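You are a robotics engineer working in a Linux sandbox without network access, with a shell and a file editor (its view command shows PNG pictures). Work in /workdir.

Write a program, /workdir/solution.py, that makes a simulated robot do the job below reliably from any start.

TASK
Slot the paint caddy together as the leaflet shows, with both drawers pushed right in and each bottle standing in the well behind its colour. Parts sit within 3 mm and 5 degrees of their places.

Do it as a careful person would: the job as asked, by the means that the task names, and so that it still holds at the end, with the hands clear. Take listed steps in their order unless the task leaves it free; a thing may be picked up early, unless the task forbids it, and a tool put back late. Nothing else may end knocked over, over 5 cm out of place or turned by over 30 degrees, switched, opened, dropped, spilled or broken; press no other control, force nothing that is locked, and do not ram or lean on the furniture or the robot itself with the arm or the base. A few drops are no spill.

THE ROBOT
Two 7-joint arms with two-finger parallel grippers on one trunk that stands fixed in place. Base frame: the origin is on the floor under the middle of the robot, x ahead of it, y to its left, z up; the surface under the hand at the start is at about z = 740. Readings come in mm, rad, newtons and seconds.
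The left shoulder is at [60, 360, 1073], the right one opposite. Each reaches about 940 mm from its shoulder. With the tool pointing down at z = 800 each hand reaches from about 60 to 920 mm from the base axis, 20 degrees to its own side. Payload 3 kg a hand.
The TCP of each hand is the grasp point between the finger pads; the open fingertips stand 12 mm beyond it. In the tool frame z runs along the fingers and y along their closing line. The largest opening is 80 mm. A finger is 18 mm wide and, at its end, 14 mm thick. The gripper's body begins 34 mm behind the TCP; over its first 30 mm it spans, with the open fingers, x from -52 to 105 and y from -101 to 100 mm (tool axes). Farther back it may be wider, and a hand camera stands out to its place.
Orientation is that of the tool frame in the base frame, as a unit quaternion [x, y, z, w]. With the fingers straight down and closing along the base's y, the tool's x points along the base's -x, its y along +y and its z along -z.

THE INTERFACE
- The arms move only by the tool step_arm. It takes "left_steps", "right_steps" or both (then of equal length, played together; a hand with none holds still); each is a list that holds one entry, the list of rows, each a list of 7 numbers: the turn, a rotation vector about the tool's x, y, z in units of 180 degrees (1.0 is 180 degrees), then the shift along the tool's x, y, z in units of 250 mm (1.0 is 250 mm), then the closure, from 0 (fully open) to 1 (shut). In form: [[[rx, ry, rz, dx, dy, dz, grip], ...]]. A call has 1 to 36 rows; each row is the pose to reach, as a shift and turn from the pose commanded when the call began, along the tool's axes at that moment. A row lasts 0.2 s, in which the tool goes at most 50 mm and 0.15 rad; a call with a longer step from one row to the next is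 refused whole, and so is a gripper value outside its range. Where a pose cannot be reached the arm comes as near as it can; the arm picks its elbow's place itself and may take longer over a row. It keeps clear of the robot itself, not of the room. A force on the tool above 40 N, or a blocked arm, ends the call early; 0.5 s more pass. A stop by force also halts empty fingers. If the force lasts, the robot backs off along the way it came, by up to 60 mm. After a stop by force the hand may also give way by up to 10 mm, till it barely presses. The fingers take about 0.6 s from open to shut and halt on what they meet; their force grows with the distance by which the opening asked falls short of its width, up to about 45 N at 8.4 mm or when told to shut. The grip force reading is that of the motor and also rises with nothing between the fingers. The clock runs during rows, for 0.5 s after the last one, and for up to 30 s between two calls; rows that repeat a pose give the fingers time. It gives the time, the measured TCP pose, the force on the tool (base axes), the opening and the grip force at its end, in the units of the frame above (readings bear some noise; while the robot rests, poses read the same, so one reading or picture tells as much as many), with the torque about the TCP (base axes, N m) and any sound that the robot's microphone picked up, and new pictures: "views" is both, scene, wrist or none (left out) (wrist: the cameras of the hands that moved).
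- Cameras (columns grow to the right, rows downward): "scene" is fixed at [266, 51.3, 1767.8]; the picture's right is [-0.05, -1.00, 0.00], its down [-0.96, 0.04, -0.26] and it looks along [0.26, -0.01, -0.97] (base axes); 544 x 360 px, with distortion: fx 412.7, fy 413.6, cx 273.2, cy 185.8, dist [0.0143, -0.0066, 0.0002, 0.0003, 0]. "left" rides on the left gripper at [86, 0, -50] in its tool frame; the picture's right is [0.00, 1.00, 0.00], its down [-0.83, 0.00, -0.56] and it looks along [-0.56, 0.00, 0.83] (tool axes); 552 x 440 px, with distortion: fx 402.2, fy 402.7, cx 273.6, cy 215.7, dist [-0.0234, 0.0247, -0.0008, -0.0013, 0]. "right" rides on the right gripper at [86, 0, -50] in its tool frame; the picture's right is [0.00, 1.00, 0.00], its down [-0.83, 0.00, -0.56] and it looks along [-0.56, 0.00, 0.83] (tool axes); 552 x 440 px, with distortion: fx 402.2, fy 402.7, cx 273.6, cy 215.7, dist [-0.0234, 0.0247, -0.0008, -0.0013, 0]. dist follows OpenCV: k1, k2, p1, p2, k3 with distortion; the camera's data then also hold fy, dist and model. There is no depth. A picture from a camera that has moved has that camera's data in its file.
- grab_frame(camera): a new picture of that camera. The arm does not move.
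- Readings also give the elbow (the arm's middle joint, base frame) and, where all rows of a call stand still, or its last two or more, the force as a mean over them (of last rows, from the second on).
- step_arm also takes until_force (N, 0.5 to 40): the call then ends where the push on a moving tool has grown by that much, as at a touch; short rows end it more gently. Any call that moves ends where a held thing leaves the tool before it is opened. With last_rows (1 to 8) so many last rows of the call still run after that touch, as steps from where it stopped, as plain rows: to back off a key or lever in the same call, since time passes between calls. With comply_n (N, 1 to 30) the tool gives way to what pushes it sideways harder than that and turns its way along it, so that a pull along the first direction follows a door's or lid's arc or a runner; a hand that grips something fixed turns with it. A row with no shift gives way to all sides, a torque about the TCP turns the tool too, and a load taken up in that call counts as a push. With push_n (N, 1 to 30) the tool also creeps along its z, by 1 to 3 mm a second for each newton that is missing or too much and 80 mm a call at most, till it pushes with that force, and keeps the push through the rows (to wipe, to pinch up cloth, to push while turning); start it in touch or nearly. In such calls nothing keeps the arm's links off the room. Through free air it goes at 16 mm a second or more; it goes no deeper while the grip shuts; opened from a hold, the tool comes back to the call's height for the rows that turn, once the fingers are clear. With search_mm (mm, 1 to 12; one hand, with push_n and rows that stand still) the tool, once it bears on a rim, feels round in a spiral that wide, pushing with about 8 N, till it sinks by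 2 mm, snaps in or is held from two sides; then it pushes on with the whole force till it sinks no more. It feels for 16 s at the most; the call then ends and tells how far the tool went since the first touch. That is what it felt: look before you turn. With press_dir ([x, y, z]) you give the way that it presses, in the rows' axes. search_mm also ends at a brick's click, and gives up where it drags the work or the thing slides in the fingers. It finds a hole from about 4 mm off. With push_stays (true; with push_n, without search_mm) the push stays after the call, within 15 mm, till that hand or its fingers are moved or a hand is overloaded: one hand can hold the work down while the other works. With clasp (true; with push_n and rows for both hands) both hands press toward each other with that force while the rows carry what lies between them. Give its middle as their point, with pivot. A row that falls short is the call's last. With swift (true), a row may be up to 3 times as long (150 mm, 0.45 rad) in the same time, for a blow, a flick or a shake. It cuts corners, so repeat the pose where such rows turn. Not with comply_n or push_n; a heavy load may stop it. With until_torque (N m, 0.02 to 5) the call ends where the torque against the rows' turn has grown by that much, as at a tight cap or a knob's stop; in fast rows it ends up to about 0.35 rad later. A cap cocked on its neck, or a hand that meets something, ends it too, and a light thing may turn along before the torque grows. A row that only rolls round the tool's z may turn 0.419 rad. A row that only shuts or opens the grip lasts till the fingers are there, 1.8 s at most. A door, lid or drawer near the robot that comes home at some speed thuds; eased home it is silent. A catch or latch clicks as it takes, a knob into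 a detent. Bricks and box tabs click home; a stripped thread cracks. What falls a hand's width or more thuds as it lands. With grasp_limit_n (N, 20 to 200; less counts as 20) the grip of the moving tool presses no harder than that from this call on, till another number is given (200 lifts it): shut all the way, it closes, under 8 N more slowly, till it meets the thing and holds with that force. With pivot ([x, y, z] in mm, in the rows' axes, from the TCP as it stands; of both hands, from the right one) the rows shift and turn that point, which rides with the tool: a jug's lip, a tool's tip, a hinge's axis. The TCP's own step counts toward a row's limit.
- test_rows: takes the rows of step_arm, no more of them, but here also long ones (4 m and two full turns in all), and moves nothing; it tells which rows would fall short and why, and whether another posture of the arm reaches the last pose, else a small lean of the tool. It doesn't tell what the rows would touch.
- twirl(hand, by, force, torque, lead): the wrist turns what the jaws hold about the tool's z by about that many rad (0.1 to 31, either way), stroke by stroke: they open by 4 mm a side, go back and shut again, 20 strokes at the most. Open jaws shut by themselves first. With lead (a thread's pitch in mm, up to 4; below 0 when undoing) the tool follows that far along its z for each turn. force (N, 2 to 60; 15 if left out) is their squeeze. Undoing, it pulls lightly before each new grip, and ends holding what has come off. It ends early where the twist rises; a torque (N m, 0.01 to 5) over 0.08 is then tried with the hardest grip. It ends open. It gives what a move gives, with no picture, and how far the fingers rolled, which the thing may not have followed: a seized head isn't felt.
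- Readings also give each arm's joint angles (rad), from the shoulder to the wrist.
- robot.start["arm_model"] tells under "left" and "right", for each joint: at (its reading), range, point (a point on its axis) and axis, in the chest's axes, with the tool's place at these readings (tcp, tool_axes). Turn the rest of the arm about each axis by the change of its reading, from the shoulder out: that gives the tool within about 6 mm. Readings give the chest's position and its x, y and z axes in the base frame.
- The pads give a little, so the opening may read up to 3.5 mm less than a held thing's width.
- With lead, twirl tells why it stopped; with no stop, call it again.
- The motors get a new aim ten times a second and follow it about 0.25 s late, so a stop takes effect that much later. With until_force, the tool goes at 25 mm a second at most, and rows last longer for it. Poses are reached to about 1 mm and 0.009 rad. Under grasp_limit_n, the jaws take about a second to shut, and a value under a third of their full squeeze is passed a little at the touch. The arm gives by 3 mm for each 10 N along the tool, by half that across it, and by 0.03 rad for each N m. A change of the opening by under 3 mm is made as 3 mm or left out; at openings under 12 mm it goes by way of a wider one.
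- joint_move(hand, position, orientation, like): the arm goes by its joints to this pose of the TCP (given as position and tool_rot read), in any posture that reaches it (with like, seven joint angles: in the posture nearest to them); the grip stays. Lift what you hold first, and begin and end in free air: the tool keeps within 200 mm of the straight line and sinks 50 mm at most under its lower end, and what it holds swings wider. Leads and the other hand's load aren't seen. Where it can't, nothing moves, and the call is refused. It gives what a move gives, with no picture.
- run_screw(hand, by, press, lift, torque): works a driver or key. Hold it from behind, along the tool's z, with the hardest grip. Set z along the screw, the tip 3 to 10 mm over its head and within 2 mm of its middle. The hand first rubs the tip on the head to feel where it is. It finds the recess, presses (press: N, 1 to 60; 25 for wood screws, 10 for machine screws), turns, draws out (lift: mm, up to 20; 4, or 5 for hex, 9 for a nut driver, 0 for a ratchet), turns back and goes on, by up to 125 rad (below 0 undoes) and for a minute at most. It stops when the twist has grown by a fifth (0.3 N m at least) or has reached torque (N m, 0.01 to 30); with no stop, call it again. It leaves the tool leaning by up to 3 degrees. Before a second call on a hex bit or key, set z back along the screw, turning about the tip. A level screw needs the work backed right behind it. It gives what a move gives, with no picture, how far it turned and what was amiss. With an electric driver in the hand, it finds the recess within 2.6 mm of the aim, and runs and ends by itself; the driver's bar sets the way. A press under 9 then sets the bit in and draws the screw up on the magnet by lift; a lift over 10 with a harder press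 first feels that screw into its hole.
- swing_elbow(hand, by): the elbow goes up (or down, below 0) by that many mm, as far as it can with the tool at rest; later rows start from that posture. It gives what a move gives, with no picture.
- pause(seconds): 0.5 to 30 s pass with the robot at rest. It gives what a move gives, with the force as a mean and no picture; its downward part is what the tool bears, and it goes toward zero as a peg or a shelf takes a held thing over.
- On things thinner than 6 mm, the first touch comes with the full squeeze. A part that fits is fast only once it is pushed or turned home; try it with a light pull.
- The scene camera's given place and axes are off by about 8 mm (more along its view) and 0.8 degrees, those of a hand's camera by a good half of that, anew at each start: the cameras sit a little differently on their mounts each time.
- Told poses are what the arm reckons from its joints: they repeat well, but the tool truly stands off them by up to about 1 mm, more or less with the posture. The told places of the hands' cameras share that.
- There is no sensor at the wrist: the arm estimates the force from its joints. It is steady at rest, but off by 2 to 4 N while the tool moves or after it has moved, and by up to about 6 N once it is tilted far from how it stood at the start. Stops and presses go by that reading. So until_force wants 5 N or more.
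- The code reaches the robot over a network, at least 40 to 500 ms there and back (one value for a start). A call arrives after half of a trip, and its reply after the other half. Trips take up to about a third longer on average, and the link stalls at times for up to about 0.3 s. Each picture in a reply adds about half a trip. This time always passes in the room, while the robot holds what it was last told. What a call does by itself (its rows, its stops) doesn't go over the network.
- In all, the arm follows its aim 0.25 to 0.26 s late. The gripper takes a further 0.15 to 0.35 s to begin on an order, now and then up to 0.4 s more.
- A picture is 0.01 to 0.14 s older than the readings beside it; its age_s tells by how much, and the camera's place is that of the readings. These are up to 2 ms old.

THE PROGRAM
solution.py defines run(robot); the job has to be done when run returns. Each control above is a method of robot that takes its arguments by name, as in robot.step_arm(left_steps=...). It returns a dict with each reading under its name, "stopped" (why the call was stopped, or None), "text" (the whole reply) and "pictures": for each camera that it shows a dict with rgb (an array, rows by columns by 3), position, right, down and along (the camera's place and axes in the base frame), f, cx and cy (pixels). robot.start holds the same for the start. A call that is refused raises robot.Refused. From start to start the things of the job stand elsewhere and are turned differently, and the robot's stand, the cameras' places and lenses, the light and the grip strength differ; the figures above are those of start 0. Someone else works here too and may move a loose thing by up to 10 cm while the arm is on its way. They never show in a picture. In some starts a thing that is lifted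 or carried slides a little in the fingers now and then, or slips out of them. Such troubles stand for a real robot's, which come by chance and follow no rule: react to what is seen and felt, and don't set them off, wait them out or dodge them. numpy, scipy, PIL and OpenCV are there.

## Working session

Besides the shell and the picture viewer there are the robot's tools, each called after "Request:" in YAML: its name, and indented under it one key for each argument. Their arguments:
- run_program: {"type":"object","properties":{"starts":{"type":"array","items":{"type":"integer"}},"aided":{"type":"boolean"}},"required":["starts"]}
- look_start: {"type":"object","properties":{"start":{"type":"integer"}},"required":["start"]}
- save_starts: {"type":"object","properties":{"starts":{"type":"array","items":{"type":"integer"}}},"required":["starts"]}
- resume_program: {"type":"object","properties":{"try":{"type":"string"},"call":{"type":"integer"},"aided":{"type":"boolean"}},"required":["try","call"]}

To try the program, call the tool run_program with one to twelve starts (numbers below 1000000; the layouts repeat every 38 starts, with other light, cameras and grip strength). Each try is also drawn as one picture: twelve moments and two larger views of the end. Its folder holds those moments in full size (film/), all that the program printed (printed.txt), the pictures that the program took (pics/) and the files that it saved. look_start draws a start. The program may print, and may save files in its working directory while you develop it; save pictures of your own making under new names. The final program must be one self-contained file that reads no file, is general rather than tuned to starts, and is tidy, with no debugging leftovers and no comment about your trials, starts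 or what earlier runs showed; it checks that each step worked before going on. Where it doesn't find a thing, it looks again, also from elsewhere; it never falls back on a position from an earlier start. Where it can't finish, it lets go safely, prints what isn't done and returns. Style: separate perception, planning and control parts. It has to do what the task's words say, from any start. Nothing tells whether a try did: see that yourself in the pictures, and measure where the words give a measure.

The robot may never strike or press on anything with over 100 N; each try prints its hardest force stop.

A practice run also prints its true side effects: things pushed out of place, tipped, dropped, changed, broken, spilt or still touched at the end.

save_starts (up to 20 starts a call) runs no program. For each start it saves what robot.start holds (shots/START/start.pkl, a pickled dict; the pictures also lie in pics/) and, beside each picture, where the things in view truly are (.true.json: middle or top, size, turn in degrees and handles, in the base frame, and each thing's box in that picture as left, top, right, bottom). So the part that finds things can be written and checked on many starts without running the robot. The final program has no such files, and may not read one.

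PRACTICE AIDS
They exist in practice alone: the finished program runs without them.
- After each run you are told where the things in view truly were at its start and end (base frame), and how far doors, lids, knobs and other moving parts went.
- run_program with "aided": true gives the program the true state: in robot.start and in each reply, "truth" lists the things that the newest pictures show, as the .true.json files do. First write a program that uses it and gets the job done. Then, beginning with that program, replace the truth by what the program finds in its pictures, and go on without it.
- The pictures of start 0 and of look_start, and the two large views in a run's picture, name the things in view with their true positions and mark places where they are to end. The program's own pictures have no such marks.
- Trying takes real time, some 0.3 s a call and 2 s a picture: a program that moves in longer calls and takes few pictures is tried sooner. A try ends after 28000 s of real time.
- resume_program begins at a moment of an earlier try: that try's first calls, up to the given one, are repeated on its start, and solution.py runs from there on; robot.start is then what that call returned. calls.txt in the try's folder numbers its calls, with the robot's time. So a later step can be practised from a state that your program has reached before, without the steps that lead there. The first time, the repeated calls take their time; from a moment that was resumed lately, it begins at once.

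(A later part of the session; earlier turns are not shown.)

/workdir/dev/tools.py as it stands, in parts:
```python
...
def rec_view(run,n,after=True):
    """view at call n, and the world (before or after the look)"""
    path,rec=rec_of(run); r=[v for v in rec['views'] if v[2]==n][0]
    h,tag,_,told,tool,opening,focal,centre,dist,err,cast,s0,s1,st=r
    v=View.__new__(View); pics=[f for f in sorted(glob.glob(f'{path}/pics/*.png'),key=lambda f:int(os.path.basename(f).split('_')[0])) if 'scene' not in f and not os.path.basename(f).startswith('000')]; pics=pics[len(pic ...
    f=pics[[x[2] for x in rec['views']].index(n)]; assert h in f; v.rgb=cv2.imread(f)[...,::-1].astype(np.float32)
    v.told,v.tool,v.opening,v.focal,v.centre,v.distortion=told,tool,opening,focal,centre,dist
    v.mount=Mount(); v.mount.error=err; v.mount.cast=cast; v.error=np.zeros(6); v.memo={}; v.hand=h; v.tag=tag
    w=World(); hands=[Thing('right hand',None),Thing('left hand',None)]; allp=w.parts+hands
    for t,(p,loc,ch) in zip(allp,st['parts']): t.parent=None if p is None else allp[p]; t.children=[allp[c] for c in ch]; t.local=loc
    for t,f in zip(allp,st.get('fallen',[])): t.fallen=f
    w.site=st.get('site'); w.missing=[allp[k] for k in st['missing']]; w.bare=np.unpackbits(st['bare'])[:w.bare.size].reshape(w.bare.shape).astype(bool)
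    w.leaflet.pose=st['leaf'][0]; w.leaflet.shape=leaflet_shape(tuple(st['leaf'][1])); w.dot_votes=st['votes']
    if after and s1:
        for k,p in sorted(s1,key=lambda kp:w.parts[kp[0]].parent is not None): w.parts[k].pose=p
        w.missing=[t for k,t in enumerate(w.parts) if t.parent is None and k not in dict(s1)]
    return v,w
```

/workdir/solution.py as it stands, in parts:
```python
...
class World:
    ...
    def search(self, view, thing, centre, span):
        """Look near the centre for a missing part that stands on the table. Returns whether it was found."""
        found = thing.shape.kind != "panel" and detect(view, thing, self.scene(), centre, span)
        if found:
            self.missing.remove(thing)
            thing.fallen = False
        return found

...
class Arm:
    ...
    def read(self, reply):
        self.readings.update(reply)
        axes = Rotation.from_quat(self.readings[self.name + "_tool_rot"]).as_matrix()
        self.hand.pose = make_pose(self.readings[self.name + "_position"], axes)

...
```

```bash
cd /workdir && sed -n 381,720p src/h_job.py
```

```text
            self.put_down(last.arm, last.goal)

    def push(self, things, onward):
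        """Push one of the things to where the next step gets cheapest. Returns whether there was a way."""
        world = self.world
        plans = [(plan_drag(self.arms, world, thing, partial(onward, thing)), thing)
                 for thing in things if self.pushes[thing] < ATTEMPTS]
        drag, thing = min(plans, key=lambda plan: plan[0].cost, default=(Drag(np.inf), None))
        if drag.arm is None:
            return False
        arm, planned = drag.arm, thing.pose
        shifts = [shift(*drag.way * share) for share in (0, 0.3, 0.65, 1)]
        swept = [(hand_boxes(drag.opening), shifts @ drag.start), (thing.shape.boxes, shifts[1:] @ planned)]
        if self.clear_way(swept, thing.family()):
            return True
        self.pushes[thing] += 1
        arm.set_opening(drag.opening)
        self.travel(arm, self.above(arm, drag.start))
        self.expect(arm, thing)
        if thing in world.missing or change(planned, thing.pose) > 12:
            raise Setback(f"the {thing.name} has been moved")
        start, direction = shift(*(thing.pose - planned)[:2, 3]) @ drag.start, unit(drag.way)
        if arm.feel(start, force=10):
            arm.feel(shift(*drag.way + HOOK_GAP * direction) @ start, force=20)
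            thing.pose = shift(*max((arm.pose - start)[:3, 3] @ direction - HOOK_GAP, 0) * direction) @ thing.pose
            arm.move(shift(*-4 * direction) @ arm.aim, pace=GENTLE)
        self.lift(arm)
        if thing.fallen:
            world.lose(thing)
        else:
            self.expect(arm, thing)
        return True

    def slide(self, handle, plan, room=()):
        """Slide what a panel stands in by that panel, or else park a part in the way. Returns whether it slid."""
        carrier, arm = handle.parent, plan.arm
        hands = plan.path @ handle.local @ plan.grasp.pose
        swept = [(carrier.shape.boxes + [[-4], [4]], plan.path[2:]), (hand_boxes(plan.grasp.opening), hands), *room]
        if self.clear_way(swept, carrier.family()):
            return False
        self.grip(arm, handle, plan.grasp)
        hold, grip = inv(plan.path[0]) @ shift(z=0.7) @ arm.aim, inv(carrier.pose) @ arm.pose
        arm.follow([pose for leg in zip(plan.path, plan.path[1:]) for pose in arm.reach.line(*(leg @ hold), (15, 0.1))])
        carrier.pose = arm.pose @ inv(grip)
        arm.set_opening(plan.grasp.opening)
        self.lift(arm)
        self.expect(arm, carrier)
        return True

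    def take_stock(self):
        """Find what is missing, and stand up what has fallen as far as that can be done now."""
        world = self.world
        for _ in range(12):
            self.find_missing()
            fallen = [thing for thing in world.standing() if thing.fallen]
            plans = [(plan_rescue(self.arms, world, thing), thing) for thing in fallen]
            plan, thing = min(plans, key=lambda pair: pair[0].cost, default=(Transfer(np.inf), None))
            hemming_in = world.base in world.standing() and any(is_near(t, world.base.family(), 50) for t in fallen)
            if plan.arm is not None:
                self.park(thing, plan)
            elif not self.push(fallen + [world.base] * hemming_in, partial(rescue_cost, self.arms, world, fallen)):
                return

    def bring_holder_near(self):
        """Slide the holder a little, if one of its panels is hard to reach where it stands. Returns whether it slid."""
        world, holder = self.world, self.world.holder
        for _ in range(6):
            self.take_stock()
            self.need(holder)
            sites, costs = holder_sites(self.arms, world)
            plans = [(plan_slide(self.arms, world, panel, sites, costs), panel) for panel in holder.children]
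            (plan, handle), before = min(plans, key=lambda pair: pair[0].cost), holder.pose
            if plan.arm is None:
                break
            if self.slide(handle, plan):
                world.holder_shift += (holder.pose - before)[:3, 3]
                return True
        return False

    def fetch(self, things, places, costs=0.0):
        """Pick up one of the things so that it suits one of the places in the base. Returns the arm and the place."""
        world = self.world

        def direct(thing):
            goals = world.base.pose @ np.array(places)
            return plan_transfers(self.arms, world, thing, [thing.pose], goals, FITTING_GRASPS[thing.shape], costs)[0]

        def by_stages(thing):
            if not world.is_loose(thing):
                return Transfer(np.inf)
            return plan_parking(self.arms, world, thing, goals=world.base.pose @ np.array(places))

        def after_push(thing, was_away, _):
            # Where no single push makes the part fetchable, one that brings it nearer will do for now.
            gain = was_away - remoteness(self.arms, thing)
            return min(direct(thing).cost, by_stages(thing).cost + 4, 40 - gain / 5 if gain > 10 else np.inf)

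        for _ in range(10):
            self.take_stock()
            self.need(world.base)
            ready = [t for t in things if t in world.scene() and not t.fallen and t.parent is not world.base]
            if not ready:
                raise Setback(f"no {things[0].name} is ready to be taken")
            thing, plan = min(((thing, direct(thing)) for thing in ready), key=lambda pair: pair[1].cost)
            staged = by_stages(thing) if plan.cost > 5 else Transfer(np.inf)
            if staged.cost + 2 < plan.cost:
                self.park(thing, staged)
            elif plan.arm is None:
                movable = [thing, world.base] if world.is_loose(thing) else [world.base]
                slid = thing.parent is world.holder and self.bring_holder_near()
                if not slid and not self.push(movable, partial(after_push, thing, remoteness(self.arms, thing))):
                    raise Setback(f"the {thing.name} is out of reach")
            elif not self.is_blocked(thing, plan):
                place = inv(world.base.pose) @ plan.goal
                return self.pick(thing, plan).arm, place
        raise Setback(f"the way to the {things[0].name} does not get free")

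    def recover(self):
        """After a setback: put away what is still held, open the hands and raise them."""
        self.sought = set()
        for arm in sorted(self.arms, key=lambda arm: arm.held is not None):
            if arm.held and not arm.has_hold():
                self.world.lose(arm.held)
            if arm.held:
                self.lift(arm)
                self.put_away(arm)
            elif arm.asked_opening == 0:
                arm.set_opening(arm.opening + 16)
            if lowest(arm.aim, arm.boxes()) < TRAVEL_LEVEL:
                arm.move(backed_off(arm.aim, 30), pace=GENTLE)
            self.lift(arm)


@dataclass
class Step:
    """A step of the job. Unless the table shows whether it is done, it is done once it has gone through."""
    name: str
    action: object
    done: bool = None
    vital: bool = False  # whether the later steps build on it


class Job(Handler):
    """The leaflet's steps, each with its checks."""

    def __init__(self, robot):
        super().__init__(robot)
        self.once_done, self.tries = set(), Counter()

    def site_base(self):
        """Slide the base, by a panel that stands in it, to where both hands can work on it from the front."""
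        world, base = self.world, self.world.base
        for _ in range(10):
            self.take_stock()
            self.need(base)
            plan = plan_slide(self.arms, world, base.children[0], *base_sites(self.arms, world))
            world.site = base.pose if plan.arm is None else plan.path[-1]
            if plan.arm is None or self.slide(base.children[0], plan, room=[(WORK_SPACE, [world.site])]):
                return

    def make_room(self):
        """Set aside the parts that the growing caddy would hem in."""
        world = self.world
        for thing in world.standing():
            if world.is_loose(thing) and thing not in world.missing and is_hemmed_in(self.arms, world, thing):
                plan = plan_parking(self.arms, world, thing)
                if plan.arm is not None:
                    self.park(thing, plan)

    def fit_part(self, things):
        base = self.world.base
        places = self.world.empty_places(things[0], base)
        arm, place = self.fetch(things, places, [abs(place[0, 3]) / 130 for place in places])
        self.slot_in(arm, base, place)

    def enter_drawer(self):
        """Carry a drawer to an empty opening and slide it in as far as the fingers can go with it. Returns it."""
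        world, base = self.world, self.world.base
        openings = [place @ DRAWER_OUT for place in world.empty_places(world.drawers[0], base)]
        arm, place = self.fetch(world.drawers, openings)
        drawer, place = arm.held, place @ inv(DRAWER_OUT)
        ways = {side: arm.tool_for(base.pose @ place @ drawer_way(side, 1)) for side in (1, -1)}
        easier = min(ways, key=lambda side: arm.reach.strain(ways[side]).max())
        for side, height in ((easier, 1), (-easier, 1), (easier, 0.3), (-easier, 1.7)):
            first, *way = place @ drawer_way(side, height)
            self.hover(arm, base, place @ DRAWER_OUT, vantage=shift(0, 25, 110))
            arm.move(*(arm.tool_for(base.pose @ shift(0, -8, z) @ first) for z in (110, 0)), pace=STEADY)
            if not self.line_up(arm, base, first):
                arm.move(base.pose @ shift(y=-8) @ inv(base.pose) @ arm.aim, pace=GENTLE)
                continue
            before, hold = base.pose, inv(base.pose @ first) @ arm.aim
            # A drawer that catches does not stop the hand: it shoves the caddy along.
            went = arm.feel(*(before @ np.array(way) @ hold)) and base in world.observe(arm.look())
            if went and (inv(before) @ base.pose)[1, 3] < 3 and arm.feel(before @ place @ DRAWER_LET_GO @ hold):
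                arm.let_go()
                drawer.seat(base, place @ DRAWER_LET_GO @ shift(z=-1))
                arm.move(before @ shift(y=-8) @ inv(before) @ arm.aim, pace=GENTLE)
                self.lift(arm)
                return drawer
            arm.move(before @ place @ shift(0, -86, height) @ hold, pace=GENTLE)
        raise Setback("the drawer does not go in")

    def push_home(self, drawer):
        """Push a drawer right in with the shut fingers."""
        base, x = self.world.base, drawer.local[0, 3]
        stroke = np.array([pushing_pose(x, DRAWER_Y - 33 + y) for y in (-42, 3)])
        for _ in range(5):
            self.take_stock()
            self.need(base)
            if not self.clear_way([(hand_boxes(0), base.pose @ stroke)], base.family()):
                break
        arm = min(self.arms, key=lambda a: a.reach.strain(base.pose @ stroke).max() + 2 * a.at_rest)
        arm.set_opening(0)
        self.travel(arm, raised(base.pose @ stroke[0], arm.boxes(), TRAVEL_LEVEL + 50))
        self.look(arm)
        self.need(base)
        start, end = base.pose @ stroke
        arm.move(raised(start, arm.boxes()), pace=STEADY)
        if arm.feel(start, force=12):
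            arm.feel(end, force=12)
            arm.move(start, pace=GENTLE)
        self.lift(arm)
        drawer.local = shift(x, DRAWER_Y, BASE_HEIGHT)

    def view_front(self):
        base = self.world.base
        point, heading = carry(base.pose, (0, -30, 45)), yaw_of(base.pose) + np.pi / 2
        view, seen = self.view_point(point, 230, lambda _: heading, rad(5))
        if base not in seen:
            self.world.lose(base)
            self.need(base)
        return view

    def check_drawer(self, view, drawer):
        front = drawer_front(view, self.world.base, drawer.local[0, 3])
        if front is None or front < DRAWER_Y - 33 - 2.7:
            drawer.local = drawer.local @ shift(y=-20)
            raise Setback("the drawer is not right in")

    def fit_drawer(self):
        entered = [d for d in self.world.drawers if d.parent is self.world.base and d.local[1, 3] < DRAWER_Y - 1]
        drawer = entered[0] if entered else self.enter_drawer()
        self.push_home(drawer)
        self.check_drawer(self.view_front(), drawer)

    def fit_bottle(self, bottle):
        for _ in range(3):
            if self.world.well_colours() is None:
                self.view_front()
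        if self.world.well_colours() is None:
            raise Setback("the colours before the wells are not clear")
        self.fit_part([bottle])

    def inspect(self):
        """Look the caddy over once more; what is not in its place becomes a step to do again."""
        view = self.view_front()
        for part in list(self.world.base.children):
            if part.shape is DRAWER:
                self.check_drawer(view, part)
            elif part.shape is BOTTLE:
                self.confirm(view, part)

    def review(self):
        """After a setback: free the hands, see to what is astray, and see that no panel has been knocked out."""
        self.recover()
        self.take_stock()
        if self.world.base.children and self.world.top.parent is not self.world.base:
            view = self.view_front()
            for panel in list(self.world.base.children):
                self.confirm(view, panel)

    def steps_left(self):
        """The steps that are still to do, in the leaflet's order."""
        world, once_done = self.world, self.once_done
        fitted = Counter(t.shape for t in world.base.children if t.shape is not DRAWER or t.local[1, 3] > DRAWER_Y - 1)
        sited = fitted[TOP] or world.site is not None and misfit(world.base, world.site) < 25
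        short_panel = partial(self.fit_part, world.short_panels)
        steps = [Step("survey of the table", self.get_bearings, vital=True),
                 Step("placing of the holder", self.bring_holder_near),
                 Step("first short panel", short_panel, fitted[SHORT_PANEL] > 0, vital=True),
                 Step("placing of the base", self.site_base, sited),
                 Step("clearing round the base", self.make_room),
                 Step("second short panel", short_panel, fitted[SHORT_PANEL] > 1, vital=True),
                 Step("third short panel", short_panel, fitted[SHORT_PANEL] > 2, vital=True),
                 Step("back panel", partial(self.fit_part, [world.back_panel]), fitted[BACK_PANEL], vital=True),
                 Step("top", partial(self.fit_part, [world.top]), fitted[TOP], vital=True),
                 Step("first drawer", self.fit_drawer, fitted[DRAWER] > 0),
                 Step("second drawer", self.fit_drawer, fitted[DRAWER] > 1),
                 *(Step(b.name, partial(self.fit_bottle, b), b.parent is world.base) for b in world.bottles[::-1]),
                 Step("last check", self.inspect)]
        return [step for step in steps if not (step.name in once_done if step.done is None else step.done)]

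    def next_step(self):
        """The first step left that is still worth a try, unless it builds on one that has been given up."""
        for step in self.steps_left():
            if self.tries[step.name] < ATTEMPTS:
                return step
            if step.vital:
                break
        return None

    def attempt(self, name, action):
        """Returns whether the action went through."""
        try:
            action()
        except Setback as setback:
            print(f"{name}: {setback}")
            return False
        return True

    def wind_up(self):
        """Leave nothing in the hands, and take them clear of the table."""
        for _ in range(3):
            if self.attempt("putting away", self.recover):
                break
        for arm in self.arms:
            for _ in range(2):
                self.attempt("withdrawing", partial(self.withdraw, arm))

    def run(self):
        in_order, fewest_left = True, np.inf
        while step := self.next_step():
            if not in_order:
                in_order = self.attempt(step.name, self.review)
                self.tries[step.name] += not in_order
            else:
                in_order = self.attempt(step.name, step.action)
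                self.tries[step.name] += 1
                self.once_done |= {step.name} if in_order else set()
            if len(self.steps_left()) < fewest_left:
                # What has been given up may work now that the table has changed.
                fewest_left, self.tries = len(self.steps_left()), Counter()
        self.wind_up()
        left = [step.name for step in self.steps_left()]
        print("Not done: " + ", ".join(left) if left else "The caddy is put together.")


def run(robot):
    Job(robot).run()
```

```bash
cd /workdir && cp -r src tmp/src_ctx12 && cat src/*.py > solution.py && python - <<'E'
import ast,re,collections
s=open('solution.py').read()
t=ast.parse(s)
names=collections.Counter(re.findall(r'[A-Za-z_][A-Za-z_0-9]*',s))
defs=[]
for n in ast.walk(t):
    if isinstance(n,(ast.FunctionDef,ast.ClassDef)): defs.append(n.name)
    if isinstance(n,ast.Import): defs+= [a.asname or a.name for a in n.names]
    if isinstance(n,ast.ImportFrom): defs+= [a.asname or a.name for a in n.names]
for n in t.body:
    if isinstance(n,ast.Assign):
        for x in ast.walk(n.targets[0]):
            if isinstance(x,ast.Name): defs.append(x.id)
print('unused',[d for d in defs if names[d]<2])
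print('long',[i+1 for i,l in enumerate(s.split('\n')) if len(l)>120])
print([l for l in s.split('\n') if re.search(r'truth|debug|TODO|open\(|pickle|imwrite|print\(|trial|\bstart \d',l)])
print(len(s.split('\n')))
E
md5sum solution.py; df -h /workdir | tail -1; du -sh runs
```

```text
unused []
long []
['            print(f"{name}: {setback}")', '        print("Not done: " + ", ".join(left) if left else "The caddy is put together.")']
2659
4b316b266bdc509d4d33705ca5ebfd76  solution.py
/dev/vda        252G  7.7G   74G  10% /
6.1G	runs
```

Request:
run_program:
  starts: [500000,500001,500002,500003,500004,500005,500006,500007,500008,500009,500010,500011]

```text
start 500000: the program ran to its end; ended at 471 s after 275 calls; force stops 0; side effects: none; picture: runs/047_start500000/film.png
truly, at the start (base frame, mm): slotted caddy base middle [568.0, -42.0, 748.0], turned -13.0 degrees; short upright panel middle [503.0, 208.0, 778.0], turned -106.0 degrees; short upright panel middle [543.0, 196.0, 778.0], turned -106.0 degrees; short upright panel middle [583.0, 185.0, 778.0], turned -106.0 degrees; long back panel middle [624.0, 173.0, 778.0], turned -106.0 degrees; caddy top middle [768.0, -244.0, 751.0], turned -93.0 degrees; small caddy drawer middle [504.0, -183.0, 761.0], turned -67.0 degrees; small caddy drawer middle [627.0, -272.0, 761.0], turned 36.0 degrees; sealed red wash middle [779.0, 17.0, 779.0], turned -64.0 degrees; sealed green wash middle [703.0, 200.0, 779.0], turned -87.0 degrees; sealed blue wash middle [643.0, 65.0, 779.0], turned -166.0 degrees; clamp bar middle [680.0, 425.0, 745.0], turned -87.0 degrees; pink mould half middle [580.0, 460.0, 749.0], turned -97.0 degrees; panel holder middle [563.0, 190.0, 748.0],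 turned -106.0 degrees; sealed casting stone tub middle [950.0, 305.0, 813.0], turned -98.0 degrees; brass thumb nut middle [739.0, 605.0, 747.0], turned 90.0 degrees
truly, at the end (base frame, mm): slotted caddy base middle [524.0, 1.0, 748.0], turned -89.0 degrees; short upright panel middle [520.0, 1.0, 778.0], turned -179.0 degrees; short upright panel middle [519.0, 66.0, 778.0], turned 1.0 degrees; short upright panel middle [521.0, -65.0, 778.0], turned 2.0 degrees; long back panel middle [557.0, 1.0, 778.0], turned -89.0 degrees; caddy top middle [524.0, 1.0, 812.0], turned -89.0 degrees; small caddy drawer middle [521.0, -32.0, 777.0], turned -89.0 degrees; small caddy drawer middle [520.0, 34.0, 777.0], turned -89.0 degrees; sealed red wash middle [520.0, 38.0, 849.0], turned -123.0 degrees; sealed green wash middle [521.0, 1.0, 849.0], turned -175.0 degrees; sealed blue wash middle [521.0, -37.0, 849.0], turned 119.0 degrees; model barrel middle [475.0, -665.0, 752.0], turned -90.0 degrees; figurine middle [565.0, -655.0, 753.0], turned -75.0 degrees; brown box left front ear middle [464.0, -764.0, 741.0], turned to -0.0 degrees (shut 90.0, open 0.0)
truly, parts that move: brown box left front ear turns from 90 (shut) to 0 (open) degrees: -0 at the start, -0 to -0 on the way, -0 at the end
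The caddy is put together.

start 500001: the program ran to its end; ended at 671 s after 331 calls; force stops 0; side effects: none; picture: runs/047_start500001/film.png
truly, at the start (base frame, mm): slotted caddy base middle [774.0, -47.0, 748.0], turned -66.0 degrees; short upright panel middle [717.0, 137.0, 778.0], turned -72.0 degrees; short upright panel middle [757.0, 150.0, 778.0], turned -72.0 degrees; short upright panel middle [797.0, 163.0, 778.0], turned -72.0 degrees; long back panel middle [837.0, 175.0, 778.0], turned -72.0 degrees; caddy top middle [891.0, -233.0, 751.0], turned -76.0 degrees; small caddy drawer middle [651.0, -201.0, 761.0], turned -78.0 degrees; small caddy drawer middle [718.0, -328.0, 761.0], turned -11.0 degrees; sealed red wash middle [654.0, -39.0, 779.0], turned 97.0 degrees; sealed green wash middle [616.0, -133.0, 779.0], turned 9.0 degrees; sealed blue wash middle [629.0, 14.0, 779.0], turned 87.0 degrees; panel holder middle [777.0, 156.0, 748.0], turned -72.0 degrees; pink mould half middle [730.0, 460.0, 749.0], turned -97.0 degrees; clamp bar middle [830.0, 425.0, 745.0], turned -87.0 degrees
truly, at the end (base frame, mm): slotted caddy base middle [666.0, -25.0, 748.0], turned -118.0 degrees; short upright panel middle [632.0, -82.0, 778.0], turned -28.0 degrees; long back panel middle [695.0, -41.0, 778.0], turned -118.0 degrees; caddy top middle [666.0, -25.0, 811.0], turned -118.0 degrees; sealed red wash middle [681.0, 10.0, 848.0], turned 80.0 degrees; sealed green wash middle [663.0, -23.0, 848.0], turned 8.0 degrees; sealed blue wash middle [645.0, -58.0, 848.0], turned -21.0 degrees; model barrel middle [625.0, -665.0, 752.0], turned -90.0 degrees
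truly, parts that move: brown box left back ear turns from 90 (shut) to 0 (open) degrees: 0 at the start, 0 to 0 on the way, 0 at the end
The caddy is put together.

start 500002: the program ran to its end; ended at 465 s after 266 calls; force stops 0; side effects: none; picture: runs/047_start500002/film.png
truly, at the start (base frame, mm): slotted caddy base middle [677.0, 24.0, 748.0], turned 178.0 degrees; short upright panel middle [557.0, 251.0, 778.0], turned -98.0 degrees; short upright panel middle [598.0, 245.0, 778.0], turned -98.0 degrees; short upright panel middle [640.0, 239.0, 778.0], turned -98.0 degrees; long back panel middle [681.0, 233.0, 778.0], turned -98.0 degrees; caddy top middle [776.0, -206.0, 751.0], turned -71.0 degrees; small caddy drawer middle [638.0, -136.0, 761.0], turned 39.0 degrees; small caddy drawer middle [564.0, -258.0, 761.0], turned -87.0 degrees; sealed red wash middle [736.0, -54.0, 779.0], turned -151.0 degrees; sealed green wash middle [716.0, 109.0, 779.0], turned 159.0 degrees; sealed blue wash middle [539.0, -37.0, 779.0], turned 116.0 degrees; panel holder middle [619.0, 242.0, 748.0], turned -98.0 degrees; pink mould half middle [630.0, 510.0, 749.0], turned -97.0 degrees; clamp bar middle [730.0, 475.0, 745.0], turned -87.0 degrees
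truly, at the end (base frame, mm): slotted caddy base middle [485.0, 79.0, 748.0], turned -76.0 degrees; short upright panel middle [482.0, 78.0, 778.0], turned 14.0 degrees; short upright panel middle [465.0, 142.0, 778.0], turned 14.0 degrees; short upright panel middle [498.0, 14.0, 778.0], turned 14.0 degrees; long back panel middle [518.0, 87.0, 778.0], turned -76.0 degrees; caddy top middle [486.0, 79.0, 811.0], turned -76.0 degrees; small caddy drawer middle [474.0, 110.0, 777.0], turned -76.0 degrees; small caddy drawer middle [491.0, 46.0, 777.0], turned -76.0 degrees; sealed red wash middle [473.0, 115.0, 848.0], turned -49.0 degrees; sealed green wash middle [483.0, 77.0, 848.0], turned 83.0 degrees; sealed blue wash middle [492.0, 41.0, 848.0], turned -19.0 degrees; model barrel middle [525.0, -615.0, 752.0], turned -90.0 degrees; pink mould half middle [630.0, 510.0, 749.0], turned -97.0 degrees; figurine middle [615.0, -605.0, 753.0], turned -75.0 degrees; brown box left front ear middle [514.0, -714.0, 741.0], turned to -0.0 degrees (shut 90.0, open 0.0)
truly, parts that move: brown box left front ear turns from 90 (shut) to 0 (open) degrees: -0 at the start, -0 to -0 on the way, -0 at the end
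The caddy is put together.

start 500003: the program ran to its end; ended at 557 s after 322 calls; force stops 0; side effects: none; picture: runs/047_start500003/film.png
truly, at the start (base frame, mm): slotted caddy base middle [741.0, -104.0, 748.0], turned -79.0 degrees; short upright panel middle [496.0, 96.0, 778.0], turned -79.0 degrees; short upright panel middle [538.0, 103.0, 778.0], turned -79.0 degrees; short upright panel middle [579.0, 111.0, 778.0], turned -79.0 degrees; long back panel middle [620.0, 119.0, 778.0], turned -79.0 degrees; caddy top middle [725.0, -293.0, 751.0], turned 92.0 degrees; small caddy drawer middle [479.0, -255.0, 761.0], turned -72.0 degrees; small caddy drawer middle [588.0, -321.0, 761.0], turned 90.0 degrees; sealed red wash middle [464.0, -161.0, 779.0], turned 142.0 degrees; sealed green wash middle [537.0, -79.0, 779.0], turned -20.0 degrees; sealed blue wash middle [553.0, -209.0, 779.0], turned 148.0 degrees; panel holder middle [558.0, 107.0, 748.0], turned -79.0 degrees; pink mould half middle [580.0, 360.0, 749.0], turned -97.0 degrees; clamp bar middle [680.0, 325.0, 745.0], turned -87.0 degrees
truly, at the end (base frame, mm): slotted caddy base middle [664.0, -100.0, 748.0], turned -89.0 degrees; short upright panel middle [661.0, -100.0, 778.0], turned -179.0 degrees; short upright panel middle [660.0, -34.0, 778.0], turned 1.0 degrees; short upright panel middle [662.0, -166.0, 778.0], turned -179.0 degrees; long back panel middle [698.0, -99.0, 778.0], turned -89.0 degrees; caddy top middle [665.0, -100.0, 811.0], turned -89.0 degrees; small caddy drawer middle [662.0, -133.0, 777.0], turned -89.0 degrees; mould clamp base middle [625.0, 540.0, 774.0], turned -90.0 degrees; model barrel middle [475.0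, -765.0, 752.0], turned -90.0 degrees; blue mould half middle [580.0, 710.0, 749.0], turned -85.0 degrees
The caddy is put together.

start 500004: the program ran to its end; ended at 558 s after 306 calls; force stops 0; side effects: none; picture: runs/047_start500004/film.png
truly, at the start (base frame, mm): slotted caddy base middle [506.0, 57.0, 748.0], turned -8.0 degrees; short upright panel middle [533.0, 224.0, 778.0], turned -55.0 degrees; short upright panel middle [567.0, 248.0, 778.0], turned -55.0 degrees; short upright panel middle [602.0, 272.0, 778.0], turned -55.0 degrees; long back panel middle [636.0, 296.0, 778.0], turned -55.0 degrees; caddy top middle [711.0, -199.0, 751.0], turned -86.0 degrees; small caddy drawer middle [451.0, -110.0, 761.0], turned 26.0 degrees; small caddy drawer middle [578.0, -227.0, 761.0], turned -92.0 degrees; sealed red wash middle [664.0, 25.0, 779.0], turned -91.0 degrees; sealed green wash middle [718.0, -76.0, 779.0], turned 150.0 degrees; sealed blue wash middle [622.0, -53.0, 779.0], turned -6.0 degrees; panel holder middle [585.0, 260.0, 748.0], turned -55.0 degrees; pink mould half middle [580.0, 510.0, 749.0], turned -97.0 degrees; clamp bar middle [680.0, 475.0, 745.0], turned -87.0 degrees
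truly, at the end (base frame, mm): slotted caddy base middle [502.0, 62.0, 748.0], turned -75.0 degrees; short upright panel middle [498.0, 62.0, 778.0], turned -165.0 degrees; short upright panel middle [481.0, 125.0, 778.0], turned 16.0 degrees; short upright panel middle [516.0, -2.0, 778.0], turned 16.0 degrees; long back panel middle [534.0, 71.0, 778.0], turned -75.0 degrees; caddy top middle [503.0, 63.0, 812.0], turned -75.0 degrees; small caddy drawer middle [490.0, 93.0, 777.0], turned -75.0 degrees; small caddy drawer middle [508.0, 30.0, 777.0], turned -75.0 degrees; sealed red wash middle [489.0, 98.0, 849.0], turned -164.0 degrees; sealed green wash middle [499.0, 62.0, 849.0], turned -105.0 degrees; sealed blue wash middle [509.0, 25.0, 849.0], turned -43.0 degrees; model barrel middle [475.0, -615.0, 752.0], turned -90.0 degrees; pink mould half middle [580.0, 510.0, 749.0], turned -97.0 degrees; figurine middle [565.0, -605.0, 753.0], turned -75.0 degrees; brown box left front ear middle [464.0, -715.0, 741.0], turned to -0.0 degrees (shut 90.0, open 0.0); model altar middle [655.0, -610.0, 750.0], turned -99.0 degrees
truly, parts that move: brown box left side turns from 90 (shut) to 0 (open) degrees: -0 at the start, -0 to -0 on the way, -0 at the end; brown box left front ear turns from 90 (shut) to 0 (open) degrees: -0 at the start, -0 to -0 on the way, -0 at the end
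second drawer: the drawer has slipped out of the fingers
The caddy is put together.

start 500005: the program ran to its end; ended at 748 s after 381 calls; force stops 0; side effects: none; picture: runs/047_start500005/film.png
truly, at the start (base frame, mm): slotted caddy base middle [729.0, 25.0, 748.0], turned 8.0 degrees; short upright panel middle [636.0, 175.0, 778.0], turned -72.0 degrees; short upright panel middle [676.0, 188.0, 778.0], turned -72.0 degrees; short upright panel middle [716.0, 201.0, 778.0], turned -72.0 degrees; long back panel middle [756.0, 213.0, 778.0], turned -72.0 degrees; caddy top middle [828.0, -244.0, 751.0], turned 99.0 degrees; small caddy drawer middle [597.0, -176.0, 761.0], turned 149.0 degrees; small caddy drawer middle [701.0, -322.0, 761.0], turned -96.0 degrees; sealed red wash middle [728.0, -110.0, 779.0], turned 106.0 degrees; sealed green wash middle [894.0, -89.0, 779.0], turned 70.0 degrees; sealed blue wash middle [875.0, 100.0, 779.0], turned -25.0 degrees; panel holder middle [696.0, 194.0, 748.0], turned -72.0 degrees; pink mould half middle [680.0, 460.0, 749.0], turned -97.0 degrees; clamp bar middle [780.0, 425.0, 745.0], turned -87.0 degrees
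truly, at the end (base frame, mm): slotted caddy base middle [648.0, -23.0, 748.0], turned -104.0 degrees; short upright panel middle [660.0, 42.0, 778.0], turned 166.0 degrees; long back panel middle [680.0, -31.0, 778.0], turned -104.0 degrees; caddy top middle [649.0, -23.0, 812.0], turned -104.0 degrees; small caddy drawer middle [637.0, -54.0, 777.0], turned -104.0 degrees; small caddy drawer middle [653.0, 10.0, 777.0], turned -104.0 degrees; sealed red wash middle [654.0, 16.0, 849.0], turned 44.0 degrees; sealed green wash middle [645.0, -21.0, 849.0], turned -36.0 degrees; sealed blue wash middle [635.0, -59.0, 849.0], turned -112.0 degrees; model barrel middle [575.0, -665.0, 752.0], turned -90.0 degrees; pink mould half middle [680.0, 460.0, 749.0], turned -97.0 degrees
second short panel: the short panel has slipped out of the fingers
first drawer: the drawer has slipped out of the fingers
second drawer: the drawer has slipped out of the fingers
green bottle: the green bottle has been moved
The caddy is put together.

start 500006: the program ran to its end; ended at 492 s after 279 calls; force stops 0; side effects: none; picture: runs/047_start500006/film.png
truly, at the start (base frame, mm): slotted caddy base middle [622.0, -8.0, 748.0], turned -94.0 degrees; short upright panel middle [558.0, 254.0, 778.0], turned -101.0 degrees; short upright panel middle [599.0, 246.0, 778.0], turned -101.0 degrees; short upright panel middle [640.0, 238.0, 778.0], turned -101.0 degrees; long back panel middle [681.0, 230.0, 778.0], turned -101.0 degrees; caddy top middle [831.0, -188.0, 751.0], turned -43.0 degrees; small caddy drawer middle [665.0, -151.0, 761.0], turned -80.0 degrees; small caddy drawer middle [612.0, -252.0, 761.0], turned -94.0 degrees; sealed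 red wash middle [874.0, 111.0, 779.0], turned 15.0 degrees; sealed green wash middle [761.0, 73.0, 779.0], turned 126.0 degrees; sealed blue wash middle [772.0, -11.0, 779.0], turned -40.0 degrees; panel holder middle [620.0, 242.0, 748.0], turned -101.0 degrees; pink mould half middle [680.0, 510.0, 749.0], turned -97.0 degrees; clamp bar middle [780.0, 475.0, 745.0], turned -87.0 degrees
truly, at the end (base frame, mm): slotted caddy base middle [626.0, -9.0, 748.0], turned -93.0 degrees; short upright panel middle [623.0, -8.0, 778.0], turned -3.0 degrees; short upright panel middle [626.0, 57.0, 778.0], turned -3.0 degrees; short upright panel middle [619.0, -74.0, 778.0], turned -3.0 degrees; long back panel middle [660.0, -10.0, 778.0], turned -93.0 degrees; caddy top middle [627.0, -8.0, 812.0], turned -93.0 degrees; small caddy drawer middle [622.0, -41.0, 777.0], turned -93.0 degrees; small caddy drawer middle [625.0, 24.0, 777.0], turned -93.0 degrees; sealed red wash middle [625.0, 30.0, 849.0], turned -66.0 degrees; sealed green wash middle [623.0, -9.0, 849.0], turned -148.0 degrees; sealed blue wash middle [622.0, -47.0, 849.0], turned 79.0 degrees; model barrel middle [575.0, -615.0, 752.0], turned -90.0 degrees; pink mould half middle [680.0, 510.0, 749.0], turned -97.0 degrees; figurine middle [665.0, -605.0, 753.0], turned -75.0 degrees; brown box left front ear middle [564.0, -714.0, 741.0], turned to -0.0 degrees (shut 90.0, open 0.0)
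truly, parts that move: brown box left front ear turns from 90 (shut) to 0 (open) degrees: -0 at the start, -0 to -0 on the way, -0 at the end
The caddy is put together.

start 500007: the program ran to its end; ended at 506 s after 287 calls; force stops 0; side effects: none; picture: runs/047_start500007/film.png
truly, at the start (base frame, mm): slotted caddy base middle [478.0, -174.0, 748.0], turned -94.0 degrees; short upright panel middle [611.0, 247.0, 778.0], turned -95.0 degrees; short upright panel middle [652.0, 243.0, 778.0], turned -95.0 degrees; short upright panel middle [694.0, 239.0, 778.0], turned -95.0 degrees; long back panel middle [736.0, 235.0, 778.0], turned -95.0 degrees; caddy top middle [767.0, -127.0, 751.0], turned -95.0 degrees; small caddy drawer middle [606.0, -136.0, 761.0], turned -75.0 degrees; small caddy drawer middle [646.0, -236.0, 761.0], turned -110.0 degrees; sealed red wash middle [774.0, 2.0, 779.0], turned -134.0 degrees; sealed green wash middle [716.0, 10.0, 779.0], turned 163.0 degrees; sealed blue wash middle [673.0, 66.0, 779.0], turned 16.0 degrees; panel holder middle [673.0, 241.0, 748.0], turned -95.0 degrees; pink mould half middle [630.0, 510.0, 749.0], turned -97.0 degrees; clamp bar middle [730.0, 475.0, 745.0], turned -87.0 degrees; sealed casting stone tub middle [1000.0, 355.0, 813.0], turned -98.0 degrees
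truly, at the end (base frame, mm): slotted caddy base middle [503.0, -81.0, 748.0], turned -105.0 degrees; short upright panel middle [500.0, -80.0, 778.0], turned -16.0 degrees; short upright panel middle [517.0, -16.0, 778.0], turned -15.0 degrees; short upright panel middle [483.0, -143.0, 778.0], turned -15.0 degrees; long back panel middle [536.0, -89.0, 778.0], turned -105.0 degrees; caddy top middle [504.0, -81.0, 812.0], turned -105.0 degrees; small caddy drawer middle [492.0, -112.0, 777.0], turned -105.0 degrees; small caddy drawer middle [509.0, -48.0, 777.0], turned -106.0 degrees; sealed red wash middle [510.0, -43.0, 849.0], turned 148.0 degrees; sealed green wash middle [501.0, -80.0, 849.0], turned -150.0 degrees; sealed blue wash middle [490.0, -117.0, 849.0], turned 104.0 degrees; model barrel middle [525.0, -615.0, 752.0], turned -90.0 degrees; pink mould half middle [630.0, 510.0, 749.0], turned -97.0 degrees; figurine middle [615.0, -605.0, 753.0], turned -75.0 degrees; brown box left front ear middle [514.0, -714.0, 741.0], turned to -0.0 degrees (shut 90.0, open 0.0)
truly, parts that move: brown box left front ear turns from 90 (shut) to 0 (open) degrees: -0 at the start, -0 to -0 on the way, -0 at the end
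The caddy is put together.

start 500008: the program ran to its end; ended at 640 s after 375 calls; force stops 0; side effects: none; picture: runs/047_start500008/film.png
truly, at the start (base frame, mm): slotted caddy base middle [539.0, 87.0, 748.0], turned 10.0 degrees; short upright panel middle [516.0, 244.0, 778.0], turned -86.0 degrees; short upright panel middle [558.0, 247.0, 778.0], turned -86.0 degrees; short upright panel middle [600.0, 250.0, 778.0], turned -86.0 degrees; long back panel middle [642.0, 253.0, 778.0], turned -86.0 degrees; caddy top middle [723.0, -49.0, 751.0], turned 146.0 degrees; small caddy drawer middle [565.0, -71.0, 761.0], turned -94.0 degrees; small caddy drawer middle [535.0, -175.0, 761.0], turned 82.0 degrees; sealed red wash middle [405.0, -14.0, 779.0], turned -165.0 degrees; sealed green wash middle [733.0, 125.0, 779.0], turned -13.0 degrees; sealed blue wash middle [739.0, 226.0, 779.0], turned -129.0 degrees; panel holder middle [579.0, 249.0, 748.0], turned -86.0 degrees; pink mould half middle [580.0, 560.0, 749.0], turned -97.0 degrees; clamp bar middle [680.0, 525.0, 745.0], turned -87.0 degrees; paint caddy leaflet middle [931.0, 72.0, 873.0], turned -91.0 degrees
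truly, at the end (base frame, mm): slotted caddy base middle [425.0, 100.0, 748.0], turned -88.0 degrees; short upright panel middle [420.0, 166.0, 778.0], turned -178.0 degrees; long back panel middle [459.0, 101.0, 778.0], turned -88.0 degrees; caddy top middle [426.0, 100.0, 811.0], turned -88.0 degrees; sealed red wash middle [421.0, 138.0, 848.0], turned 104.0 degrees; sealed green wash middle [422.0, 99.0, 848.0], turned -99.0 degrees; sealed blue wash middle [423.0, 61.0, 848.0], turned -109.0 degrees; model barrel middle [475.0, -565.0, 752.0], turned -90.0 degrees; figurine middle [565.0, -555.0, 753.0], turned -75.0 degrees; brown box left front ear middle [464.0, -665.0, 741.0], turned to -0.0 degrees (shut 90.0, open 0.0); brown box left side middle [551.0, -664.0, 741.0], turned to -0.0 degrees (shut 90.0, open 0.0); model altar middle [655.0, -560.0, 750.0], turned -99.0 degrees; panel holder middle [579.0, 249.0, 748.0], turned -86.0 degrees; brown box inner wall middle [412.0, -765.0, 741.0], turned to -0.0 degrees (shut 90.0, open 0.0); brown box wall top middle [438.0, -765.0, 741.0], turned to -0.0 degrees (shut 90.0, open 0.0); brown box front wall middle [465.0, -765.0, 741.0], turned to -0.0 degrees (shut 90.0, open 0.0)
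truly, parts that move: brown box left front ear turns from 90 (shut) to 0 (open) degrees: -0 at the start, -0 to -0 on the way, -0 at the end; brown box left side turns from 90 (shut) to 0 (open) degrees: -0 at the start, -0 to -0 on the way, -0 at the end; brown box inner wall turns from 90 (shut) to 0 (open) degrees: -0 at the start, -0 to -0 on the way, -0 at the end; brown box wall top turns from 90 (shut) to 0 (open) degrees: -0 at the start, -0 to -0 on the way, -0 at the end; brown box front wall turns from 90 (shut) to 0 (open) degrees: -0 at the start, -0 to -0 on the way, -0 at the end
second short panel: the short panel has slipped out of the fingers
green bottle: the green bottle has slipped out of the fingers
The caddy is put together.

start 500009: the program ran to its end; ended at 623 s after 284 calls; force stops 0; side effects: none; picture: runs/047_start500009/film.png
truly, at the start (base frame, mm): slotted caddy base middle [634.0, -101.0, 748.0], turned -127.0 degrees; short upright panel middle [608.0, 109.0, 778.0], turned -83.0 degrees; short upright panel middle [649.0, 115.0, 778.0], turned -83.0 degrees; short upright panel middle [691.0, 120.0, 778.0], turned -83.0 degrees; long back panel middle [733.0, 125.0, 778.0], turned -83.0 degrees; caddy top middle [755.0, -434.0, 751.0], turned -47.0 degrees; small caddy drawer middle [472.0, -178.0, 761.0], turned -105.0 degrees; small caddy drawer middle [451.0, -341.0, 761.0], turned -129.0 degrees; sealed red wash middle [617.0, -301.0, 779.0], turned -61.0 degrees; sealed green wash middle [673.0, -308.0, 779.0], turned 155.0 degrees; sealed blue wash middle [455.0, -1.0, 779.0], turned 20.0 degrees; panel holder middle [670.0, 117.0, 748.0], turned -83.0 degrees; clamp bar middle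 [680.0, 325.0, 745.0], turned -87.0 degrees; pink mould half middle [580.0, 360.0, 749.0], turned -97.0 degrees
truly, at the end (base frame, mm): slotted caddy base middle [664.0, -100.0, 748.0], turned -91.0 degrees; short upright panel middle [661.0, -99.0, 778.0], turned -1.0 degrees; short upright panel middle [662.0, -33.0, 778.0], turned -1.0 degrees; short upright panel middle [659.0, -165.0, 778.0], turned 179.0 degrees; long back panel middle [698.0, -100.0, 778.0], turned -91.0 degrees; caddy top middle [665.0, -99.0, 812.0], turned -91.0 degrees; small caddy drawer middle [662.0, -66.0, 777.0], turned -91.0 degrees; small caddy drawer middle [661.0, -132.0, 777.0], turned -91.0 degrees; sealed green wash middle [662.0, -98.0, 849.0], turned -146.0 degrees; pink mould half middle [580.0, 360.0, 749.0], turned -97.0 degrees; model barrel middle [475.0, -765.0, 752.0], turned -90.0 degrees
truly, parts that move: brown box left lid wing turns from 90 (shut) to 0 (open) degrees: 0 at the start, 0 to 0 on the way, 0 at the end
The caddy is put together.

start 500010: the program ran to its end; ended at 654 s after 322 calls; force stops 0; side effects: none; picture: runs/047_start500010/film.png
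truly, at the start (base frame, mm): slotted caddy base middle [802.0, -62.0, 748.0], turned -179.0 degrees; short upright panel middle [705.0, 165.0, 778.0], turned -111.0 degrees; short upright panel middle [744.0, 150.0, 778.0], turned -111.0 degrees; short upright panel middle [784.0, 135.0, 778.0], turned -111.0 degrees; long back panel middle [823.0, 120.0, 778.0], turned -111.0 degrees; caddy top middle [880.0, -257.0, 751.0], turned -91.0 degrees; small caddy drawer middle [705.0, -202.0, 761.0], turned -90.0 degrees; small caddy drawer middle [750.0, -344.0, 761.0], turned 4.0 degrees; sealed red wash middle [663.0, -288.0, 779.0], turned 77.0 degrees; sealed green wash middle [902.0, 105.0, 779.0], turned -125.0 degrees; sealed blue wash middle [616.0, -119.0, 779.0], turned -163.0 degrees; panel holder middle [764.0, 143.0, 748.0], turned -111.0 degrees; pink mould half middle [730.0, 410.0, 749.0], turned -97.0 degrees; clamp bar middle [830.0, 375.0, 745.0], turned -87.0 degrees
truly, at the end (base frame, mm): slotted caddy base middle [586.0, 18.0, 748.0], turned -90.0 degrees; short upright panel middle [583.0, 84.0, 778.0], turned 0.0 degrees; long back panel middle [620.0, 19.0, 778.0], turned 90.0 degrees; caddy top middle [587.0, 19.0, 812.0], turned -90.0 degrees; sealed red wash middle [582.0, 57.0, 848.0], turned 176.0 degrees; sealed green wash middle [583.0, 19.0, 848.0], turned 160.0 degrees; sealed blue wash middle [583.0, -20.0, 849.0], turned 78.0 degrees
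The caddy is put together.

start 500011: the program ran to its end; ended at 522 s after 315 calls; force stops 0; side effects: none; picture: runs/047_start500011/film.png
truly, at the start (base frame, mm): slotted caddy base middle [533.0, 19.0, 748.0], turned -38.0 degrees; short upright panel middle [574.0, 196.0, 778.0], turned -86.0 degrees; short upright panel middle [615.0, 199.0, 778.0], turned -86.0 degrees; short upright panel middle [657.0, 202.0, 778.0], turned -86.0 degrees; long back panel middle [699.0, 205.0, 778.0], turned -86.0 degrees; caddy top middle [710.0, -285.0, 751.0], turned -111.0 degrees; small caddy drawer middle [560.0, -139.0, 761.0], turned -56.0 degrees; small caddy drawer middle [583.0, -262.0, 761.0], turned -120.0 degrees; sealed red wash middle [733.0, 63.0, 779.0], turned 131.0 degrees; sealed green wash middle [497.0, 139.0, 779.0], turned 19.0 degrees; sealed blue wash middle [755.0, 128.0, 779.0], turned 99.0 degrees; pink mould half middle [580.0, 460.0, 749.0], turned -97.0 degrees; panel holder middle [636.0, 201.0, 748.0], turned -86.0 degrees; paint caddy leaflet middle [905.0, -70.0, 873.0], turned -93.0 degrees; clamp bar middle [680.0, 425.0, 745.0], turned -87.0 degrees
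truly, at the end (base frame, mm): slotted caddy base middle [487.0, 0.0, 748.0], turned -89.0 degrees; short upright panel middle [483.0, -1.0, 778.0], turned -180.0 degrees; short upright panel middle [485.0, -66.0, 778.0], turned 1.0 degrees; short upright panel middle [482.0, 65.0, 778.0], turned 1.0 degrees; long back panel middle [521.0, 0.0, 778.0], turned -89.0 degrees; caddy top middle [488.0, -1.0, 812.0], turned -89.0 degrees; small caddy drawer middle [485.0, -33.0, 777.0], turned -89.0 degrees; small caddy drawer middle [483.0, 33.0, 777.0], turned -89.0 degrees; sealed red wash middle [483.0, 37.0, 848.0], turned 42.0 degrees; sealed green wash middle [484.0, -1.0, 848.0], turned 46.0 degrees; sealed blue wash middle [485.0, -39.0, 848.0], turned 22.0 degrees; pink mould half middle [580.0, 460.0, 749.0], turned -97.0 degrees; model barrel middle [475.0, -665.0, 752.0], turned -90.0 degrees; figurine middle [565.0, -655.0, 753.0], turned -75.0 degrees; mould clamp base middle [625.0, 640.0, 774.0], turned -90.0 degrees; brown box left front ear middle [464.0, -764.0, 741.0], turned to -0.0 degrees (shut 90.0, open 0.0)
truly, parts that move: brown box left front ear turns from 90 (shut) to 0 (open) degrees: -0 at the start, -0 to -0 on the way, -0 at the end
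The caddy is put together.
```

View /workdir/runs/047_start500003/film.png

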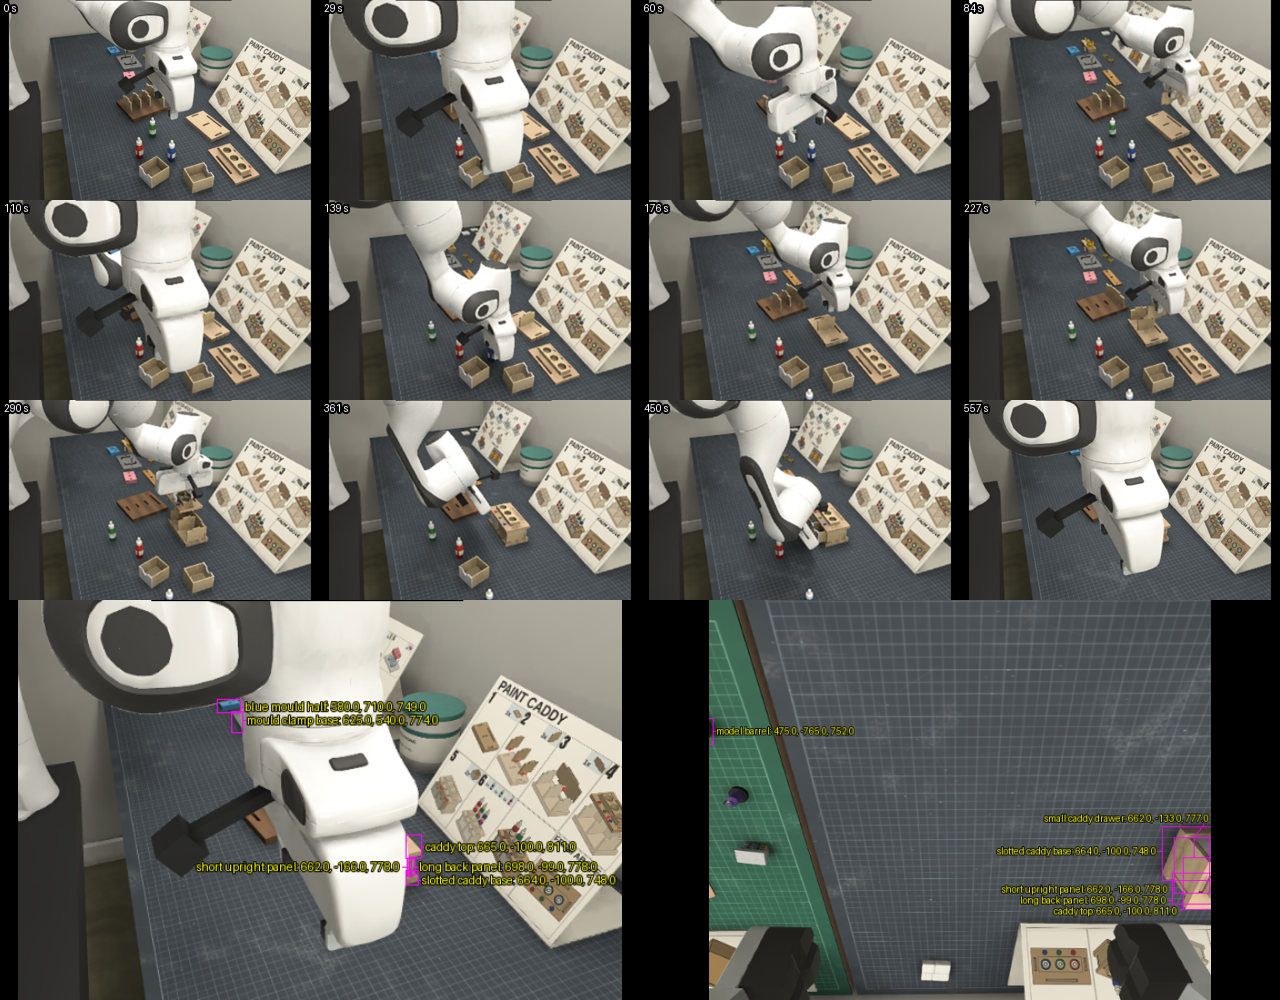

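```bash
cd /workdir && ls runs/047_start500003 runs/047_start500003/film; ls runs/047_start500003/pics | tail -8; tail -12 runs/047_start500003/calls.txt | cut -c1-200
```

```text
runs/047_start500003:
calls.txt
film
film.png
pics
printed.txt
solution.py

runs/047_start500003/film:
00_0s.png
01_29s.png
02_60s.png
03_84s.png
04_110s.png
05_139s.png
06_176s.png
07_227s.png
08_290s.png
09_361s.png
10_450s.png
11_557s.png
354_right.json
354_right.png
356_right.json
356_right.png
360_right.json
360_right.png
363_right.json
363_right.png
311 538.3 s grab_frame
312 541.0 s step_arm
313 541.2 s grab_frame
314 543.3 s step_arm
315 544.7 s step_arm
316 546.2 s step_arm
317 546.3 s grab_frame
318 548.5 s step_arm
319 551.8 s step_arm
320 552.0 s grab_frame
321 555.3 s step_arm
322 556.8 s joint_move
```

```bash
cd /workdir && cat > dev/last.py <<'E'
"""Montage of each try's last picture: python dev/last.py run"""
import sys, glob, cv2, numpy as np
tiles=[]
for d in sorted(glob.glob(f'runs/{sys.argv[1]}_start*')):
    f=sorted(glob.glob(d+'/pics/*.png'),key=lambda p:int(p.split('/')[-1].split('_')[0]))[-1]
    im=cv2.imread(f)[20:380,76:476].copy()
    cv2.putText(im,d.split('start')[1],(5,18),0,0.6,(0,255,255),2)
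    tiles.append(im)
while len(tiles)%4: tiles.append(np.zeros_like(tiles[0]))
cv2.imwrite('tmp/last.png',np.vstack([np.hstack(tiles[i:i+4]) for i in range(0,len(tiles),4)]))
E
python dev/last.py 047
```

```text
(no output)
```

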